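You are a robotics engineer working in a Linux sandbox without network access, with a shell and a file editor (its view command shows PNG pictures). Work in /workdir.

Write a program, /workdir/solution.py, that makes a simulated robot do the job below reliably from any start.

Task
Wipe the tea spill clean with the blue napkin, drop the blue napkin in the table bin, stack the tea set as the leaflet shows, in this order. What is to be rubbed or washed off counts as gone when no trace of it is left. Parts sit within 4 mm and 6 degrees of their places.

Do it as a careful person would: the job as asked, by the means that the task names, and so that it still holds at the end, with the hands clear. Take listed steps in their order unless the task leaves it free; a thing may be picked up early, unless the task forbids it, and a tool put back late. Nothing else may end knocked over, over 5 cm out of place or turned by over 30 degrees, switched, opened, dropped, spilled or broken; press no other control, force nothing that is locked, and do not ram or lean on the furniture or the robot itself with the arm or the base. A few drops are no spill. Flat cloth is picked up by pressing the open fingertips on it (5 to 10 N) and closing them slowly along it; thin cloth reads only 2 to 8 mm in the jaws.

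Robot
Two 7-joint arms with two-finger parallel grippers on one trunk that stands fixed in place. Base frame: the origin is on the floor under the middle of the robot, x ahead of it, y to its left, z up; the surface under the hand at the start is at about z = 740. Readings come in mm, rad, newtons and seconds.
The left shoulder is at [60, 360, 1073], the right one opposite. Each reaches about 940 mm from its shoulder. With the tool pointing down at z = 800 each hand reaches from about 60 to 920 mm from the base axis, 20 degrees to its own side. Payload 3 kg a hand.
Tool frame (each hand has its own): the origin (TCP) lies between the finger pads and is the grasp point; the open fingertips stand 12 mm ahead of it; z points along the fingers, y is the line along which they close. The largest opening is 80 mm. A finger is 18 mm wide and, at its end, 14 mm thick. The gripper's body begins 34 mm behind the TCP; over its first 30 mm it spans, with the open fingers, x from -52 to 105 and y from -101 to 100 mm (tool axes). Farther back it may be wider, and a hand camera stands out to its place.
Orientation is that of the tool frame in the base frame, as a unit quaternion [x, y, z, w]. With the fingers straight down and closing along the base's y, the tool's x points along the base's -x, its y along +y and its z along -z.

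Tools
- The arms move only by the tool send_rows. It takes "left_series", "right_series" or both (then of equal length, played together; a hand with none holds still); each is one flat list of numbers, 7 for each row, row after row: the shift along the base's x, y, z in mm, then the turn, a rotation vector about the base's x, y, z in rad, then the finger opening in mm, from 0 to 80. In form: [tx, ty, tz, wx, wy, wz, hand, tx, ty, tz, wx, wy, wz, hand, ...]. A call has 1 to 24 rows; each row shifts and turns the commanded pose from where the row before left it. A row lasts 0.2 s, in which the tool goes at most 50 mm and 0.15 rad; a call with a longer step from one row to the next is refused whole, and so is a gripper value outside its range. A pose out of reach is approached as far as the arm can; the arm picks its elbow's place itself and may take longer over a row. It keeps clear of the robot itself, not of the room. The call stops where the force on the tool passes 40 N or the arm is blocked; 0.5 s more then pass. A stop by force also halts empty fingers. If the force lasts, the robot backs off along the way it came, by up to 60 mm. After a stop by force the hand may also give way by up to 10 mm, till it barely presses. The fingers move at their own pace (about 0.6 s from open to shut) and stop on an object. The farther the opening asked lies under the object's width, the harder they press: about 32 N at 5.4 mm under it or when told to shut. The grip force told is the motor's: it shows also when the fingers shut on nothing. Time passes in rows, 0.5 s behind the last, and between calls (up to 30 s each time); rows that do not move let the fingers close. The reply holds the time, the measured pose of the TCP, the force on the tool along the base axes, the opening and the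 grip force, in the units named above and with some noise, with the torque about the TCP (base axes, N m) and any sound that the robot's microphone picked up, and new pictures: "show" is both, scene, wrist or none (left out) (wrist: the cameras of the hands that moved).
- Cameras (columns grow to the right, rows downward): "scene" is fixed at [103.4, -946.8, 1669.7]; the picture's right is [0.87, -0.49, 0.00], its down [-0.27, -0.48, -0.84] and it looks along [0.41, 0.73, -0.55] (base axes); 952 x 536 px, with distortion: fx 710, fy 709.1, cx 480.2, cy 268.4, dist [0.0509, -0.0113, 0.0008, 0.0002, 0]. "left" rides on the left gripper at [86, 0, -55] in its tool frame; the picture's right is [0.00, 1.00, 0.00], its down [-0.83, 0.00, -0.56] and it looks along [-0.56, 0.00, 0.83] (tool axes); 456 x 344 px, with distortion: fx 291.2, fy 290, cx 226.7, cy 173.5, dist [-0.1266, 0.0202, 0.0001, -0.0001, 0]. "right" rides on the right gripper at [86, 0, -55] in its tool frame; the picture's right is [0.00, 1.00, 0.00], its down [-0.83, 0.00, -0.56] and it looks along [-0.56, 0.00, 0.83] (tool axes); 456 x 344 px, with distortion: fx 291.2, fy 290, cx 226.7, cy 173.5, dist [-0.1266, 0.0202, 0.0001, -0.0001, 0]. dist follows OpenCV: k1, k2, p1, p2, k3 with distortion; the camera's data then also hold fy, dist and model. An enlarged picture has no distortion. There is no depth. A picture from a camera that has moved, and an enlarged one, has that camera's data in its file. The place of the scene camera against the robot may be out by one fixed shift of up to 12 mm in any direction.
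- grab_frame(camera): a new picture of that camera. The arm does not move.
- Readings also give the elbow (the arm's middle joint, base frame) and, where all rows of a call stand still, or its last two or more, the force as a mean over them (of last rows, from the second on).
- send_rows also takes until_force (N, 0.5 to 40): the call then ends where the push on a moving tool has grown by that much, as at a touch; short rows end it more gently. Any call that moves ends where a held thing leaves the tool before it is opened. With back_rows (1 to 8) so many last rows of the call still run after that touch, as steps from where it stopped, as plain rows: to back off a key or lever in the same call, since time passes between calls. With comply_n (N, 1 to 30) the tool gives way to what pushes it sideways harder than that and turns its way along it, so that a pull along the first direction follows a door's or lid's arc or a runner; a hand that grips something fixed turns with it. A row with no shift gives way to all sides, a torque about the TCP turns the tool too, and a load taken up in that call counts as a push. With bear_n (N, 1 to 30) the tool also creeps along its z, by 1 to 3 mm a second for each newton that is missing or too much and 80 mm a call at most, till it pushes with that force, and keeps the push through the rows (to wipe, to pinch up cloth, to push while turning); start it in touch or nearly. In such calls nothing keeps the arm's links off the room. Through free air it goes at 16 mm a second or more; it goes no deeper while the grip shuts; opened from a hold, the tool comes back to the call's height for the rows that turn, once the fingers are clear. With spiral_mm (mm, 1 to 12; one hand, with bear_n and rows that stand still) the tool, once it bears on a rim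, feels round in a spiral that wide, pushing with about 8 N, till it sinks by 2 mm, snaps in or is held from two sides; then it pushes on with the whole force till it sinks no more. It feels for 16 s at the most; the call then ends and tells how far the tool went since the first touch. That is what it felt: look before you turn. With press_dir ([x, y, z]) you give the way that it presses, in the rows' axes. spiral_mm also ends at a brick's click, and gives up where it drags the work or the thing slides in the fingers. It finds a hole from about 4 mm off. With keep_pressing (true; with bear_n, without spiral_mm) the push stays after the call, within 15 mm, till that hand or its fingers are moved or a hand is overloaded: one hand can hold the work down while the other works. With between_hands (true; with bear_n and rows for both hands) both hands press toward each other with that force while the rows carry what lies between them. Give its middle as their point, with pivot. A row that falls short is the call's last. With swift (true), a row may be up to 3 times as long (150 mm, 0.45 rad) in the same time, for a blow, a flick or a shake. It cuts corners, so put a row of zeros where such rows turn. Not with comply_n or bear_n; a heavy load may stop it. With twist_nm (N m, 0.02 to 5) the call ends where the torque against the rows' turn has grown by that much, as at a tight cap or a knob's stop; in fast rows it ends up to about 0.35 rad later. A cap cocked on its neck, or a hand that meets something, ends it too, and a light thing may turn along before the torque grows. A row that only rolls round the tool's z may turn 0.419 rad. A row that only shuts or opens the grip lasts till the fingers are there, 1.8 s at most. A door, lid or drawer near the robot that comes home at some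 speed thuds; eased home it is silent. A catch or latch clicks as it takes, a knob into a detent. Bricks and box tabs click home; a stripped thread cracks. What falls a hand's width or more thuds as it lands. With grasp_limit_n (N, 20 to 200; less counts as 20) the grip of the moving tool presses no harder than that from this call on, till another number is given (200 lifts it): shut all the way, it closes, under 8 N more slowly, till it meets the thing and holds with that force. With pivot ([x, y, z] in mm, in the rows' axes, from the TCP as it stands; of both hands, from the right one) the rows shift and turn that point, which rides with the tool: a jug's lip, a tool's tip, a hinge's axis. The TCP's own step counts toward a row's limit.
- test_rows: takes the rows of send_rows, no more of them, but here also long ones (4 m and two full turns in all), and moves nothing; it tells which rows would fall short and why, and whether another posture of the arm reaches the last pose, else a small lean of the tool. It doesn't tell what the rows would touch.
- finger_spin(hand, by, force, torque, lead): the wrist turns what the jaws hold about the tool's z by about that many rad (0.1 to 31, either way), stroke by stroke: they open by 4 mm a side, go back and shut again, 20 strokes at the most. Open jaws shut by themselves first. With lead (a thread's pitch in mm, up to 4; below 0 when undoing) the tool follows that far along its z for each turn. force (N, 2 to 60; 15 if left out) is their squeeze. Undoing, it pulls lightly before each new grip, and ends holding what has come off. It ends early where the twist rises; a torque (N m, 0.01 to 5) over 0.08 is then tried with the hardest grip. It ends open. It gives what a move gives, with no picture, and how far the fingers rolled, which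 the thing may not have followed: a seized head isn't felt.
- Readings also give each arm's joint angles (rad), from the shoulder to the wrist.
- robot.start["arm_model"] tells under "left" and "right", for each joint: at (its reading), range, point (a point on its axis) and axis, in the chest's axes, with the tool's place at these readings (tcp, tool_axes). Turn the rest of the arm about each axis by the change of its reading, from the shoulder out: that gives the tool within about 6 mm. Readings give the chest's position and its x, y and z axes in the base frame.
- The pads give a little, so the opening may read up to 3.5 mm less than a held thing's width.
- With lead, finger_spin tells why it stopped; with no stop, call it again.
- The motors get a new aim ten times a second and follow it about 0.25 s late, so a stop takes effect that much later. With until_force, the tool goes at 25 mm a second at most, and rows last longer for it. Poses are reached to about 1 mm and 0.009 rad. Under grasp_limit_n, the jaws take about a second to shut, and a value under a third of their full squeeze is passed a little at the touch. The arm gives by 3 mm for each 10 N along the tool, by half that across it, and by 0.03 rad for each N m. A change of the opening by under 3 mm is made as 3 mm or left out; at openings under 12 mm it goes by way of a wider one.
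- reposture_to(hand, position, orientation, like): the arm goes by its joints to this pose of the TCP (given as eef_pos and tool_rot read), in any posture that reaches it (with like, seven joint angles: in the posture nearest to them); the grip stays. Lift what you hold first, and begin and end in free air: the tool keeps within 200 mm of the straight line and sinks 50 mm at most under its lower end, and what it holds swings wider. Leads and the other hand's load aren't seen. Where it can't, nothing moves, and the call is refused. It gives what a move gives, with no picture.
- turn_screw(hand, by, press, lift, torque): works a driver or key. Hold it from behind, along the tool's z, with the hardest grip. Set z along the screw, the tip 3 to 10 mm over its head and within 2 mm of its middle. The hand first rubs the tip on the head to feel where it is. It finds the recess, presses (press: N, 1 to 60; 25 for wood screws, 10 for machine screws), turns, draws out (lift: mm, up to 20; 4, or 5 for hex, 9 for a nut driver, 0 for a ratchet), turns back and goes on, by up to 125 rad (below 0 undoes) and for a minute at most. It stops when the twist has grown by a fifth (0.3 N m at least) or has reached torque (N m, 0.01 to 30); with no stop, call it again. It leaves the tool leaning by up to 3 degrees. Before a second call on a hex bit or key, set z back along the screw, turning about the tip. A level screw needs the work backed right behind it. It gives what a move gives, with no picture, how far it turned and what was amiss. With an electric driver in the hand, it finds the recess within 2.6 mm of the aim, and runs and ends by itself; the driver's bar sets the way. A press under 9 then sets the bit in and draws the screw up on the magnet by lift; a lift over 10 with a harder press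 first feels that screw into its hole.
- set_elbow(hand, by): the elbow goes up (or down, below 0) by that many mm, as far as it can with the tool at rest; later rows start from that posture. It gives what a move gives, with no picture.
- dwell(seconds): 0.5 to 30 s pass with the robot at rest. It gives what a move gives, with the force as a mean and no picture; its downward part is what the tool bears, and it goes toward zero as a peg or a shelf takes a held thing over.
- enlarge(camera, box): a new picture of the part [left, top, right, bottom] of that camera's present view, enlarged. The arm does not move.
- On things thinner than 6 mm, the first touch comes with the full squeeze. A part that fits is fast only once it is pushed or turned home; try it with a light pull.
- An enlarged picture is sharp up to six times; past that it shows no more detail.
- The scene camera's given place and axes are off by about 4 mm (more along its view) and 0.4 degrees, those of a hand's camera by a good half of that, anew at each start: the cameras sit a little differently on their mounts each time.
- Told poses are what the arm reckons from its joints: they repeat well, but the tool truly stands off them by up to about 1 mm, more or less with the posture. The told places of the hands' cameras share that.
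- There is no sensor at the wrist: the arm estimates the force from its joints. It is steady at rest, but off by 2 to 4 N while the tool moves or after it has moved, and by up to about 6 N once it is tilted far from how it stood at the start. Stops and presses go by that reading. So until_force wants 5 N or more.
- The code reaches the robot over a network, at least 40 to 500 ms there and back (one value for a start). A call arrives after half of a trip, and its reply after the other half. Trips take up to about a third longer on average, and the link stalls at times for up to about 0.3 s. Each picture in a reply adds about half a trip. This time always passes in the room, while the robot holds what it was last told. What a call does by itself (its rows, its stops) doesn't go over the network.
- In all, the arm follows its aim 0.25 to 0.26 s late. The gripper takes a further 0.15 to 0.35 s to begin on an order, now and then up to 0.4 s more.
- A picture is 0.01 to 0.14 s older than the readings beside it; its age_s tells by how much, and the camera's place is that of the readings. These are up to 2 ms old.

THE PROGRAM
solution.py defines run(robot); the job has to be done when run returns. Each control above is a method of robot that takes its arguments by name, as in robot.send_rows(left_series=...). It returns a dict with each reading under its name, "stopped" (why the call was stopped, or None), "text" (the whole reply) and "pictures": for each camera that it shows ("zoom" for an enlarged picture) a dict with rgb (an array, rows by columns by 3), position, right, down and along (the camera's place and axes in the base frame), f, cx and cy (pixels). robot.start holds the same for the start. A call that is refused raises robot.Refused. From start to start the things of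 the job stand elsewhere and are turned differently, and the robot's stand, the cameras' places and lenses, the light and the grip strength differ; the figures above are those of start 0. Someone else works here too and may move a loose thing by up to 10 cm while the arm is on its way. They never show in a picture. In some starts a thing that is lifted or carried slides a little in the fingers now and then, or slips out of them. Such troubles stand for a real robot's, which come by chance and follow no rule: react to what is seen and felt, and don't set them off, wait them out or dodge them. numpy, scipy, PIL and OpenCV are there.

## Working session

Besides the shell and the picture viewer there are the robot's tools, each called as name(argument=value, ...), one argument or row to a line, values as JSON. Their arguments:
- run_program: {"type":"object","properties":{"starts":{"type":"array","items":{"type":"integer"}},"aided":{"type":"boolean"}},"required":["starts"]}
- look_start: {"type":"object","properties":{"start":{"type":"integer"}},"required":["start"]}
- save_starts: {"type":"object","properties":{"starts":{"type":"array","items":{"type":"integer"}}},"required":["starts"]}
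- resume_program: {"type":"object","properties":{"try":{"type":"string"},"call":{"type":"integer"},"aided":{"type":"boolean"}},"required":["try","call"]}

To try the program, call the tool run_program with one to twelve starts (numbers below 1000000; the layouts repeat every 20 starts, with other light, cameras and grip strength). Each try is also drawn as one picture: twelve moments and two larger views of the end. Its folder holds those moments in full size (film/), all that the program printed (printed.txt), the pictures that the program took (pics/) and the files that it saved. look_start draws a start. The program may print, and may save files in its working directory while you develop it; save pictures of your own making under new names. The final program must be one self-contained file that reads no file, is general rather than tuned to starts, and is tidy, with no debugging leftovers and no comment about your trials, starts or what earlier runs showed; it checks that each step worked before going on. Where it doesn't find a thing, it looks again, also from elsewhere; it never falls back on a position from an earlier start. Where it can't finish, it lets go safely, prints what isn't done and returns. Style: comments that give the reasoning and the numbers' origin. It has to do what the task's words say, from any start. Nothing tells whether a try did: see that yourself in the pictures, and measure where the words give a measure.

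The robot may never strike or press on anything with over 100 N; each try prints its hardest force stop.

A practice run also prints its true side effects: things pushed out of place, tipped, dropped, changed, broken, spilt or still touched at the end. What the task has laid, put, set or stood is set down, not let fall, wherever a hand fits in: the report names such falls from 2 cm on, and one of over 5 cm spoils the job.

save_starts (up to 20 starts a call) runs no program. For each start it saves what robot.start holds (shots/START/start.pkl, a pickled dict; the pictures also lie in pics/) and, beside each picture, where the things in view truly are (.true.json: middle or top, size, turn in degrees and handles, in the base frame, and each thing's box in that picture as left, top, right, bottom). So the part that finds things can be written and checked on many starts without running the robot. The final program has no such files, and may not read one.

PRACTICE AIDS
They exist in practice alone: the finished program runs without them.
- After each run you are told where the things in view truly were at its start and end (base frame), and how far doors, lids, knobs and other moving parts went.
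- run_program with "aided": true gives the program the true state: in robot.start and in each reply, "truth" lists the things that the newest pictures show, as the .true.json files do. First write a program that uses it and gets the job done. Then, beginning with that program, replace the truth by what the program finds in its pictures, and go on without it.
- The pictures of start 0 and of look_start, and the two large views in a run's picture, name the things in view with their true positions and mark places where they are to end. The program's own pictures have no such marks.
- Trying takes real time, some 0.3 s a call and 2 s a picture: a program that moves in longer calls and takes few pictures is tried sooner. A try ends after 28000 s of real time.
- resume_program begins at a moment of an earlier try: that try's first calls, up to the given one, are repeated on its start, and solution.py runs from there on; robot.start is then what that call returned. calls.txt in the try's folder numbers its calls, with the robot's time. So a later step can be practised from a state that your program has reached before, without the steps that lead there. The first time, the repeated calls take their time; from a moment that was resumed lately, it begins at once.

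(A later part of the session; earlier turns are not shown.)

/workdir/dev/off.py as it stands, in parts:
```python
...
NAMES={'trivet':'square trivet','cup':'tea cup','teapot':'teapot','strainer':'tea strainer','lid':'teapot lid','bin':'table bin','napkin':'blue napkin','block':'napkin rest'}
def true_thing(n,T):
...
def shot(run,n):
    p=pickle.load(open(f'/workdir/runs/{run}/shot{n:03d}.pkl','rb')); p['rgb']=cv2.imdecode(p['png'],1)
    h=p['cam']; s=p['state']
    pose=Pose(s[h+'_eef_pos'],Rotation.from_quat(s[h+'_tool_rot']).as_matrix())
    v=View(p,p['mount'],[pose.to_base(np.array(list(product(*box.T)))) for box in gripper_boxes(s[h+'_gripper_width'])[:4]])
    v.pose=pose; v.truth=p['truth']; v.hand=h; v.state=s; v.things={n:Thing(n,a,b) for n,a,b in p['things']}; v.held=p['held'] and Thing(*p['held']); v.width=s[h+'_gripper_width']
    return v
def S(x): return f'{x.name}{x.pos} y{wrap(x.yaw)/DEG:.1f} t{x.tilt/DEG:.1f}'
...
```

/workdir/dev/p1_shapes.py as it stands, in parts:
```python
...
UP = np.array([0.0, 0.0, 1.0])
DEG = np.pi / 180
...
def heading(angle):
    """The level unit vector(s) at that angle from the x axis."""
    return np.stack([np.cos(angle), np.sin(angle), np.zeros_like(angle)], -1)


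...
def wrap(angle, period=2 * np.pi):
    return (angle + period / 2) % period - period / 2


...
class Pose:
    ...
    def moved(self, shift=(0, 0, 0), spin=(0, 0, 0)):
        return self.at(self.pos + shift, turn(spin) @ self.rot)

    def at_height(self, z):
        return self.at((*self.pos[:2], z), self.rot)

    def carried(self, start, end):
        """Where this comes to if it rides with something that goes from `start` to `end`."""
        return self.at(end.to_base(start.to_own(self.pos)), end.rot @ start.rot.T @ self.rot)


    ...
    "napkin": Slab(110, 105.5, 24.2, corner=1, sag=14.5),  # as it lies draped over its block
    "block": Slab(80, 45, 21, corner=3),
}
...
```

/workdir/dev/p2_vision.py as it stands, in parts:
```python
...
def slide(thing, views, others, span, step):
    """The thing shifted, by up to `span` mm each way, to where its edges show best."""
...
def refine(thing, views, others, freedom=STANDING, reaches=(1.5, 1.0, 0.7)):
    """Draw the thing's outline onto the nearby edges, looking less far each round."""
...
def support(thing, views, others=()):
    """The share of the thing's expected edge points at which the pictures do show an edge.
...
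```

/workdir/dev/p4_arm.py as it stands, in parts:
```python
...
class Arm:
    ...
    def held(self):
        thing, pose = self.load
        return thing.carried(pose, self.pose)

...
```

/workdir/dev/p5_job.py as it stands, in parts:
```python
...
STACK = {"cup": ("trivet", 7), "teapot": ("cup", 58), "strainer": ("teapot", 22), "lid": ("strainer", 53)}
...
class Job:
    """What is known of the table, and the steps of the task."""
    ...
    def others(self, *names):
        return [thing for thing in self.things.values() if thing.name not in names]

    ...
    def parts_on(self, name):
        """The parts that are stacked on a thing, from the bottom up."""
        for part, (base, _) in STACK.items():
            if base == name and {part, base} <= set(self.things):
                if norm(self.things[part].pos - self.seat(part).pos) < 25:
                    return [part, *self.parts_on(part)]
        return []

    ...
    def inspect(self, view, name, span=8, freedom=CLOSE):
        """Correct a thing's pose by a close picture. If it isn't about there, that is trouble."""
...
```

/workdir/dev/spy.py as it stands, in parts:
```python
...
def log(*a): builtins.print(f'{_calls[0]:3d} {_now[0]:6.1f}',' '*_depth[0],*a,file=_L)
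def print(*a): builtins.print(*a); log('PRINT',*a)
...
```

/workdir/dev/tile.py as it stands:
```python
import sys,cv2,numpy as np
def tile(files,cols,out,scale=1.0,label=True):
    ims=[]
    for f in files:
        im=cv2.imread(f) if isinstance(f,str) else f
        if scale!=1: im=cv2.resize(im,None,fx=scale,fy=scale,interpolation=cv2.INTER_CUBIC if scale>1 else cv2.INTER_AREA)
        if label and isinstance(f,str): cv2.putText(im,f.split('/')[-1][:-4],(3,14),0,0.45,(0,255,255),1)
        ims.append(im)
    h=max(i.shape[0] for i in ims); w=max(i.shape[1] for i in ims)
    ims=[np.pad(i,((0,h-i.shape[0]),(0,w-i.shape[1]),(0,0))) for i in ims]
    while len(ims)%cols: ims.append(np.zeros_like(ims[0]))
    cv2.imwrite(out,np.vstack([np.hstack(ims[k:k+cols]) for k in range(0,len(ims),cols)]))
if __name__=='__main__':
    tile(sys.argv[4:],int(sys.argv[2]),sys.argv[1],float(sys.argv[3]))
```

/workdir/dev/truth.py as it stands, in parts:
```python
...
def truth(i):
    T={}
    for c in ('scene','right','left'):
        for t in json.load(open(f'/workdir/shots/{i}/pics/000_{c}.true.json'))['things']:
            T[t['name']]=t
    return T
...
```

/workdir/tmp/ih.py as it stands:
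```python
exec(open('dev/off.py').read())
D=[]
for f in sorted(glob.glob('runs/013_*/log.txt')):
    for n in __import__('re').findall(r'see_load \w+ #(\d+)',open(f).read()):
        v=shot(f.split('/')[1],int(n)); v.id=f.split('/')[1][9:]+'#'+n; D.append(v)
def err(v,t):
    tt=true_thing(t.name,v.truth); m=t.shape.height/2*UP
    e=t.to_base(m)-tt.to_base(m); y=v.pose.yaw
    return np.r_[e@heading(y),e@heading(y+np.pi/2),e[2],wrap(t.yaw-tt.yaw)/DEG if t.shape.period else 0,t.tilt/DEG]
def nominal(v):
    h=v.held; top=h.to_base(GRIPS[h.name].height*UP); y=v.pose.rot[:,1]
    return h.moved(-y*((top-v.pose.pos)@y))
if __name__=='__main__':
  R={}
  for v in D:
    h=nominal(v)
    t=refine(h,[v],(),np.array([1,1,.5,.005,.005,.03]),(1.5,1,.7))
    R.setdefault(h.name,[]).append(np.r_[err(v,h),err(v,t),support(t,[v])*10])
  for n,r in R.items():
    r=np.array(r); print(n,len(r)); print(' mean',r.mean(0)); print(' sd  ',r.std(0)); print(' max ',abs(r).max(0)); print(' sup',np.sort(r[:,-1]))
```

```bash
cd /workdir; cat > tmp/ih2.py <<'E'
__name__='x'; exec(open('tmp/ih.py').read())
TIGHT=np.array([1,1,1,.02,.02,.03])
def see(v,held):
    pose=v.pose
    def fit(sunk,tip):
        start=held.carried(pose,pose.moved(-sunk*UP,tip*DEG*pose.rot[:,1]))
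        t=refine(slide(start,[v],(),2.5,.5),[v],(),TIGHT,(1,.7))
        return support(t,[v]),t
    a=fit(0,0); b=max((fit(s,t) for s,t in product((0,3,6,9,12),(0,-5,5,-10,10))),key=lambda x:x[0])
    return a[0],b[0],b[1]
rng=np.random.default_rng(0)
for v in D[::2]+[d for d in D if d.id.startswith('14#')]:
    h=nominal(v); t0=time.time(); o=f'{v.id:6} {h.name:8}'
    for s,tp in ((0,0),(rng.uniform(3,12),rng.uniform(-8,8))):
        a,b,t=see(v,h.carried(v.pose,v.pose.moved(s*UP,tp*DEG*v.pose.rot[:,1])))
        o+=f' | s{s:.0f} t{tp:.0f}: {a:.2f} {b:.2f} {err(v,t)}'
    print(o,f'{time.time()-t0:.1f}')
E
python3 tmp/ih2.py
```

```text
0#10   cup      | s0 t0: 0.64 0.64 [-0.6 -1.8 -1.5 -0.2  0.3] | s9 t-4: 0.29 0.62 [-1.4 -2.1 -2.7 -1.7  1.5] 1.4
0#25   teapot   | s0 t0: 0.75 0.75 [-0.   0.  -1.8  0.6  1.3] | s3 t-8: 0.28 0.70 [-0.2  0.1 -1.5  0.8  2.9] 2.2
0#33   lid      | s0 t0: 0.61 0.64 [-0.  -1.  -0.6  0.   2.8] | s10 t7: 0.12 0.64 [-0.3 -1.  -0.7  0.   0.9] 1.1
1#21   cup      | s0 t0: 0.63 0.63 [ 0.1  0.8 -1.5  0.7  0.2] | s8 t4: 0.38 0.65 [ 0.8  0.4 -1.8 -0.   0.4] 1.6
1#28   teapot   | s0 t0: 0.67 0.67 [-0.7 -1.6 -1.1  0.3  0.5] | s8 t7: 0.34 0.51 [-0.8 -1.6 -0.8  0.3  1.1] 1.8
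1#37   teapot   | s0 t0: 0.73 0.73 [-0.3 -1.  -0.8  0.3  0.2] | s10 t-8: 0.22 0.67 [-0.1 -1.  -1.8  0.4  1.1] 1.9
14#23  cup      | s0 t0: 0.53 0.53 [-0.9 -1.2 -1.1  0.5  0.5] | s11 t-7: 0.33 0.51 [-0.1 -1.5  0.4  0.2  2.3] 1.6
14#37  cup      | s0 t0: 0.53 0.53 [-0.8 -1.3 -0.5 -0.9  0.4] | s10 t-5: 0.33 0.52 [-0.7 -1.2 -0.5 -1.   0.5] 1.6
2#32   cup      | s0 t0: 0.72 0.72 [ 0.8 -1.  -0.7  0.2  0.6] | s11 t1: 0.31 0.65 [ 0.7 -1.  -0.8  0.2  0.4] 1.5
3#15   cup      | s0 t0: 0.79 0.79 [ 1.6  1.3 -1.  -0.3  0.3] | s6 t-1: 0.45 0.73 [ 1.5  1.2 -1.1 -0.2  1. ] 1.4
3#30   teapot   | s0 t0: 0.65 0.65 [ 1.3  0.2 -1.1 -0.3  0.4] | s3 t-6: 0.33 0.63 [ 1.2  0.1 -0.8 -0.5  0.9] 3.5
3#37   strainer | s0 t0: 0.90 0.90 [ 0.8 -0.2 -1.2  0.   0.2] | s9 t2: 0.27 0.90 [ 0.7 -0.2 -1.2  0.   0.3] 1.1
4#10   cup      | s0 t0: 0.80 0.80 [-1.4  0.3 -0.9  0.   0.3] | s9 t-2: 0.40 0.80 [-1.3  0.3 -1.  -0.1  0.3] 1.5
4#25   teapot   | s0 t0: 0.74 0.74 [-0.8  0.8 -0.6  0.2  0.3] | s12 t8: 0.28 0.66 [-1.4  1.   0.8 -0.2  1.3] 2.0
4#33   lid      | s0 t0: 0.64 0.64 [-0.   1.3 -1.2  0.   1.5] | s9 t2: 0.12 0.65 [-0.2  1.2 -0.6  0.   7.9] 1.0
5#27   cup      | s0 t0: 0.80 0.80 [ 0.9  1.4 -1.5 -0.7  0.5] | s9 t-2: 0.43 0.70 [ 2.   1.5 -0.7  0.   1.4] 1.3
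5#35   strainer | s0 t0: 0.87 0.87 [-0.  -0.3 -1.5  0.   0.4] | s4 t4: 0.37 0.85 [ 1.1 -0.2 -1.9  0.   0.4] 1.2
6#10   cup      | s0 t0: 0.79 0.79 [ 0.2  1.  -0.5  0.1  0.2] | s8 t-3: 0.34 0.65 [-0.1  0.9  0.4  0.3  1.2] 1.4
6#25   teapot   | s0 t0: 0.66 0.66 [ 0.6  0.5 -0.6  0.   0.5] | s7 t6: 0.25 0.62 [ 0.9  0.4 -1.6 -0.2  1.3] 2.0
6#32   strainer | s0 t0: 0.87 0.87 [-0.2  0.7 -1.4  0.   0.3] | s11 t-2: 0.33 0.88 [-0.3  0.7 -1.4  0.   0.2] 1.1
7#20   cup      | s0 t0: 0.74 0.74 [ 0.2 -0.4 -0.7  0.3  0.4] | s8 t-3: 0.41 0.63 [-0.1 -0.4  0.9  0.5  2.8] 1.4
7#28   strainer | s0 t0: 0.82 0.82 [-0.8  0.8 -0.5  0.   0.8] | s8 t-3: 0.27 0.81 [-0.9  0.9 -0.5  0.   0.9] 1.0
7#51   lid      | s0 t0: 0.52 0.67 [-0.1 -0.2 -0.3  0.   6.1] | s7 t6: 0.23 0.67 [-0.2 -0.2 -0.3  0.   5.4] 1.1
9#10   cup      | s0 t0: 0.71 0.71 [-1.  -0.9 -1.3  0.2  0.5] | s5 t2: 0.39 0.70 [-0.5 -0.8 -0.6  0.3  1.4] 1.6
9#24   cup      | s0 t0: 0.69 0.69 [-0.2  0.1 -0.5 -0.1  0.1] | s4 t5: 0.50 0.64 [-0.1 -0.1 -1.6 -0.   0.9] 1.3
9#33   cup      | s0 t0: 0.69 0.69 [-0.7  0.1 -0.1  0.7  0.1] | s10 t-4: 0.47 0.66 [-0.1  0.3 -1.3  0.2  0.8] 1.3
9#43   teapot   | s0 t0: 0.80 0.80 [-2.1 -0.4 -0.7  0.4  0.3] | s11 t-7: 0.19 0.80 [-2.2 -0.4 -0.6  0.4  0.3] 1.9
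9#51   lid      | s0 t0: 0.61 0.64 [-2.5  0.8  0.2  0.   4.8] | s6 t-6: 0.12 0.63 [ 0.  -0.1 -1.3  0.   4.7] 1.0
14#10  cup      | s0 t0: 0.72 0.72 [-0.9 -0.6 -2.  -0.7  0.1] | s7 t5: 0.45 0.74 [-0.9 -0.6 -2.1 -0.7  0.1] 1.3
14#23  cup      | s0 t0: 0.53 0.53 [-0.9 -1.2 -1.1  0.5  0.5] | s5 t-7: 0.40 0.51 [-0.2 -1.3 -1.4  0.2  0.9] 1.5
14#30  cup      | s0 t0: 0.55 0.55 [-0.9 -1.4 -0.2  0.2  0.4] | s7 t-5: 0.36 0.53 [-1.1 -1.5 -0.2 -0.3  0.4] 1.6
14#37  cup      | s0 t0: 0.53 0.53 [-0.8 -1.3 -0.5 -0.9  0.4] | s4 t1: 0.33 0.48 [-0.7 -1.1  2.7 -0.2  3. ] 1.6
```

```bash
cd /workdir; cat > tmp/ins.py <<'E'
exec(open('dev/off.py').read()); import re
R={}
for f in sorted(glob.glob('runs/013_*/log.txt')):
    for n,name in re.findall(r'inspect #(\d+) (\w+).*\n.* = ',open(f).read()):
        if name in('bin',): continue
        v=shot(f.split('/')[1],int(n)); tt=true_thing(name,v.truth)
        if 'foot_top_z' in v.truth[NAMES[name]]: tt.pos[2]=v.truth[NAMES[name]]['foot_top_z'][0]
        j=Job(FakeRobot); r=[]
        for z in (1.5,0.3,0):
            j.things=dict(v.things); j.things[name]=j.things[name].at_height(tt.pos[2])
            try: t=j.inspect(v,name,8,np.array([10,10,z,0,0,.3]))
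            except Trouble: print('fail',f,n,name,z); t=tt
            e=t.pos-tt.pos; y=v.pose.yaw
            r+=[e@heading(y),e@heading(y+np.pi/2),e[2],10*support(t,[v],j.others(name))]
        R.setdefault(name,[]).append(r)
for n,r in R.items():
    r=np.array(r); print(n,len(r)); print(' mean',r.mean(0)); print(' sd  ',r.std(0),'minsup',r[:,3::4].min(0))
v=shot('013_start8',22); print(v.truth['napkin rest'])
E
python3 tmp/ins.py
```

```text
fail runs/013_start2/log.txt 22 block 0.3
fail runs/013_start2/log.txt 22 block 0
fail runs/013_start2/log.txt 23 block 0.3
fail runs/013_start2/log.txt 23 block 0
fail runs/013_start8/log.txt 22 block 0.3
fail runs/013_start8/log.txt 22 block 0
cup 46
 mean [ 0.1 -0.2 -0.3  8.2  0.1 -0.2 -0.2  8.1 -0.  -0.1  0.   8.1]
 sd   [1.  0.9 0.5 0.4 1.  0.9 0.3 0.4 1.  0.9 0.  0.4] minsup [7.2 7.1 7.1]
napkin 10
 mean [ 1.4 -0.3 -0.6  8.5  1.3 -0.3 -0.4  8.5  1.2 -0.3  0.   8.5]
 sd   [0.9 1.3 0.4 0.  0.9 1.3 0.3 0.  0.9 1.3 0.  0.1] minsup [8.5 8.5 8.1]
trivet 10
 mean [ 0.2 -0.1 -0.5  8.5  0.2 -0.1 -0.4  8.6 -0.  -0.1  0.   8.5]
 sd   [0.9 0.7 0.4 0.2 0.9 0.7 0.3 0.2 0.9 0.7 0.  0.3] minsup [8.1 8.2 7.7]
teapot 36
 mean [ 0.1 -0.1 -0.4  8.1  0.  -0.1 -0.3  8.1 -0.2 -0.1  0.   8.1]
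 sd   [0.8 0.7 0.4 0.5 0.8 0.7 0.3 0.5 0.8 0.7 0.  0.4] minsup [7.1 7.1 7.2]
strainer 26
 mean [ 0.1 -0.  -0.3  8.7 -0.2 -0.   0.   8.7 -0.2 -0.   0.   8.7]
 sd   [0.6 0.6 0.6 0.2 0.6 0.6 0.1 0.1 0.7 0.6 0.  0.1] minsup [8.2 8.3 8.3]
lid 17
 mean [ 0.4 -0.1 -0.   7.9  0.3 -0.1  0.1  7.8  0.3 -0.1  0.   7.8]
 sd   [0.6 0.8 0.4 0.6 0.6 0.8 0.1 0.7 0.6 0.8 0.  0.6] minsup [6.9 6.6 6.6]
block 3
 mean [ 2.4 -0.5 -4.5  7.7  0.   0.   0.   3.9  0.   0.   0.   3.9]
 sd   [0.8 0.5 0.3 0.1 0.  0.  0.  0.4 0.  0.  0.  0.4] minsup [7.6 3.6 3.6]
{'name': 'napkin rest', 'centre': [619.0, -40.0, 751.0], 'size': [45.0, 80.0, 22.0], 'yaw': -75.0, 'tilt': 0, 'foot_top_z': [740.0, 762.0]}
```

```bash
cd /workdir; sed -i 's/"block": Slab(80, 45, 21, corner=3),/"block": Slab(80, 45, 18, corner=3),  # up to where its edges round off/' dev/p1_shapes.py; cat > tmp/ins2.py <<'E'
exec(open('dev/off.py').read()); import re
R={}; order=['trivet',*STACK]
for f in sorted(glob.glob('runs/013_*/log.txt')):
    for n,name in re.findall(r'inspect #(\d+) (\w+).*\n.* = ',open(f).read()):
        v=shot(f.split('/')[1],int(n)); j=Job(FakeRobot); j.things=dict(v.things)
        if name=='block': t=j.inspect(v,name); print(S(t),S(true_thing(name,v.truth)),support(t,[v]))
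        if name not in j.parts_on('trivet'): continue
        j.inspect(v,name); e0=None
        for m in order[:order.index(name)+1]:
            tt=true_thing(m,v.truth)
            try: t=j.inspect(v,m,4)
            except Trouble: R.setdefault((name,m),[]).append([np.nan]*5); continue
            e=t.pos-tt.pos; y=v.pose.yaw
            if m=='trivet': e0=e.copy()
            elif e0 is not None: e=e-e0
            R.setdefault((name,m),[]).append([e@heading(y),e@heading(y+np.pi/2),e[2],wrap(t.yaw-tt.yaw,t.shape.period or 1e-9)/DEG,10*support(t,[v],j.others(m))])
for n,r in R.items():
    r=np.array(r); print(n,len(r),'fail',np.isnan(r[:,0]).sum(),'mean',np.nanmean(r,0),'sd',np.nanstd(r,0),'max',np.nanmax(abs(r[:,:4]),0))
E
python3 tmp/ins2.py 2>&1 | grep -v Warn
```

```text
  r=np.array(r); print(n,len(r),'fail',np.isnan(r[:,0]).sum(),'mean',np.nanmean(r,0),'sd',np.nanstd(r,0),'max',np.nanmax(abs(r[:,:4]),0))
  var = nanvar(a, axis=axis, dtype=dtype, out=out, ddof=ddof,
  r=np.array(r); print(n,len(r),'fail',np.isnan(r[:,0]).sum(),'mean',np.nanmean(r,0),'sd',np.nanstd(r,0),'max',np.nanmax(abs(r[:,:4]),0))
block[719.7 181.8 738. ] y16.5 t0.0 block[723. 182. 742.] y17.0 t0.0 0.7777777777777778
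block[620.9  52.1 738. ] y17.5 t0.0 block[624.  52. 742.] y17.0 t0.0 0.7777777777777778
block[620.3 -39.5 738.7] y15.1 t0.0 block[619. -40. 742.] y15.0 t0.0 0.7555555555555555
('cup', 'trivet') 24 fail 0 mean [-0.1 -0.2  0.4 -0.1  7.9] sd [0.9 0.7 0.5 0.4 0.4] max [2.4 2.1 1.4 0.6]
('cup', 'cup') 24 fail 0 mean [ 0.3  0.1 -0.5  0.1  8.1] sd [0.4 0.4 0.2 0.4 0.4] max [0.8 1.  0.9 0.7]
('teapot', 'trivet') 27 fail 3 mean [-0.1 -0.7  0.7  0.2  7.3] sd [0.8 0.7 0.5 0.4 0.5] max [2.4 2.2 1.7 0.8]
('teapot', 'cup') 27 fail 22 mean [-0.4  0.5 -0.2  0.5  6.1] sd [0.7 0.3 0.8 0.7 0.2] max [1.8 0.8 1.3 1.4]
('teapot', 'teapot') 27 fail 0 mean [ 0.1  0.5 -1.   0.   7.9] sd [0.5 0.5 0.5 0.3 0.4] max [1.2 1.2 1.8 0.6]
('strainer', 'trivet') 17 fail 1 mean [ 0.5 -0.1  1.  -0.   7.2] sd [0.4 0.5 0.5 0.4 0.4] max [1.1 1.1 1.6 0.6]
('strainer', 'cup') 17 fail 17 mean [nan nan nan nan nan] sd [nan nan nan nan nan] max [nan nan nan nan]
('strainer', 'teapot') 17 fail 0 mean [-0.5  0.2 -0.6 -0.1  7.7] sd [0.4 0.7 0.5 0.3 0.3] max [1.1 1.2 1.6 0.6]
('strainer', 'strainer') 17 fail 0 mean [-0.2  0.1 -1.2  0.   8.6] sd [0.6 0.7 0.4 0.  0.1] max [1.5 1.2 2.1 0. ]
('lid', 'trivet') 7 fail 0 mean [ 0.5 -0.1  0.9 -0.   7.5] sd [0.2 0.6 0.3 0.3 0.3] max [0.7 0.8 1.4 0.6]
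('lid', 'cup') 7 fail 7 mean [nan nan nan nan nan] sd [nan nan nan nan nan] max [nan nan nan nan]
('lid', 'teapot') 7 fail 0 mean [-0.4  0.2 -0.3 -0.   7.7] sd [0.4 0.5 0.5 0.3 0.4] max [1.  1.1 0.9 0.5]
('lid', 'strainer') 7 fail 6 mean [-0.9 -0.4  0.5  0.   6.1] sd [0. 0. 0. 0. 0.] max [0.9 0.4 0.5 0. ]
('lid', 'lid') 7 fail 0 mean [-0.4  0.2 -1.6 -0.   7.2] sd [0.6 0.7 0.3 0.  0.4] max [1.  1.3 1.9 0. ]
```

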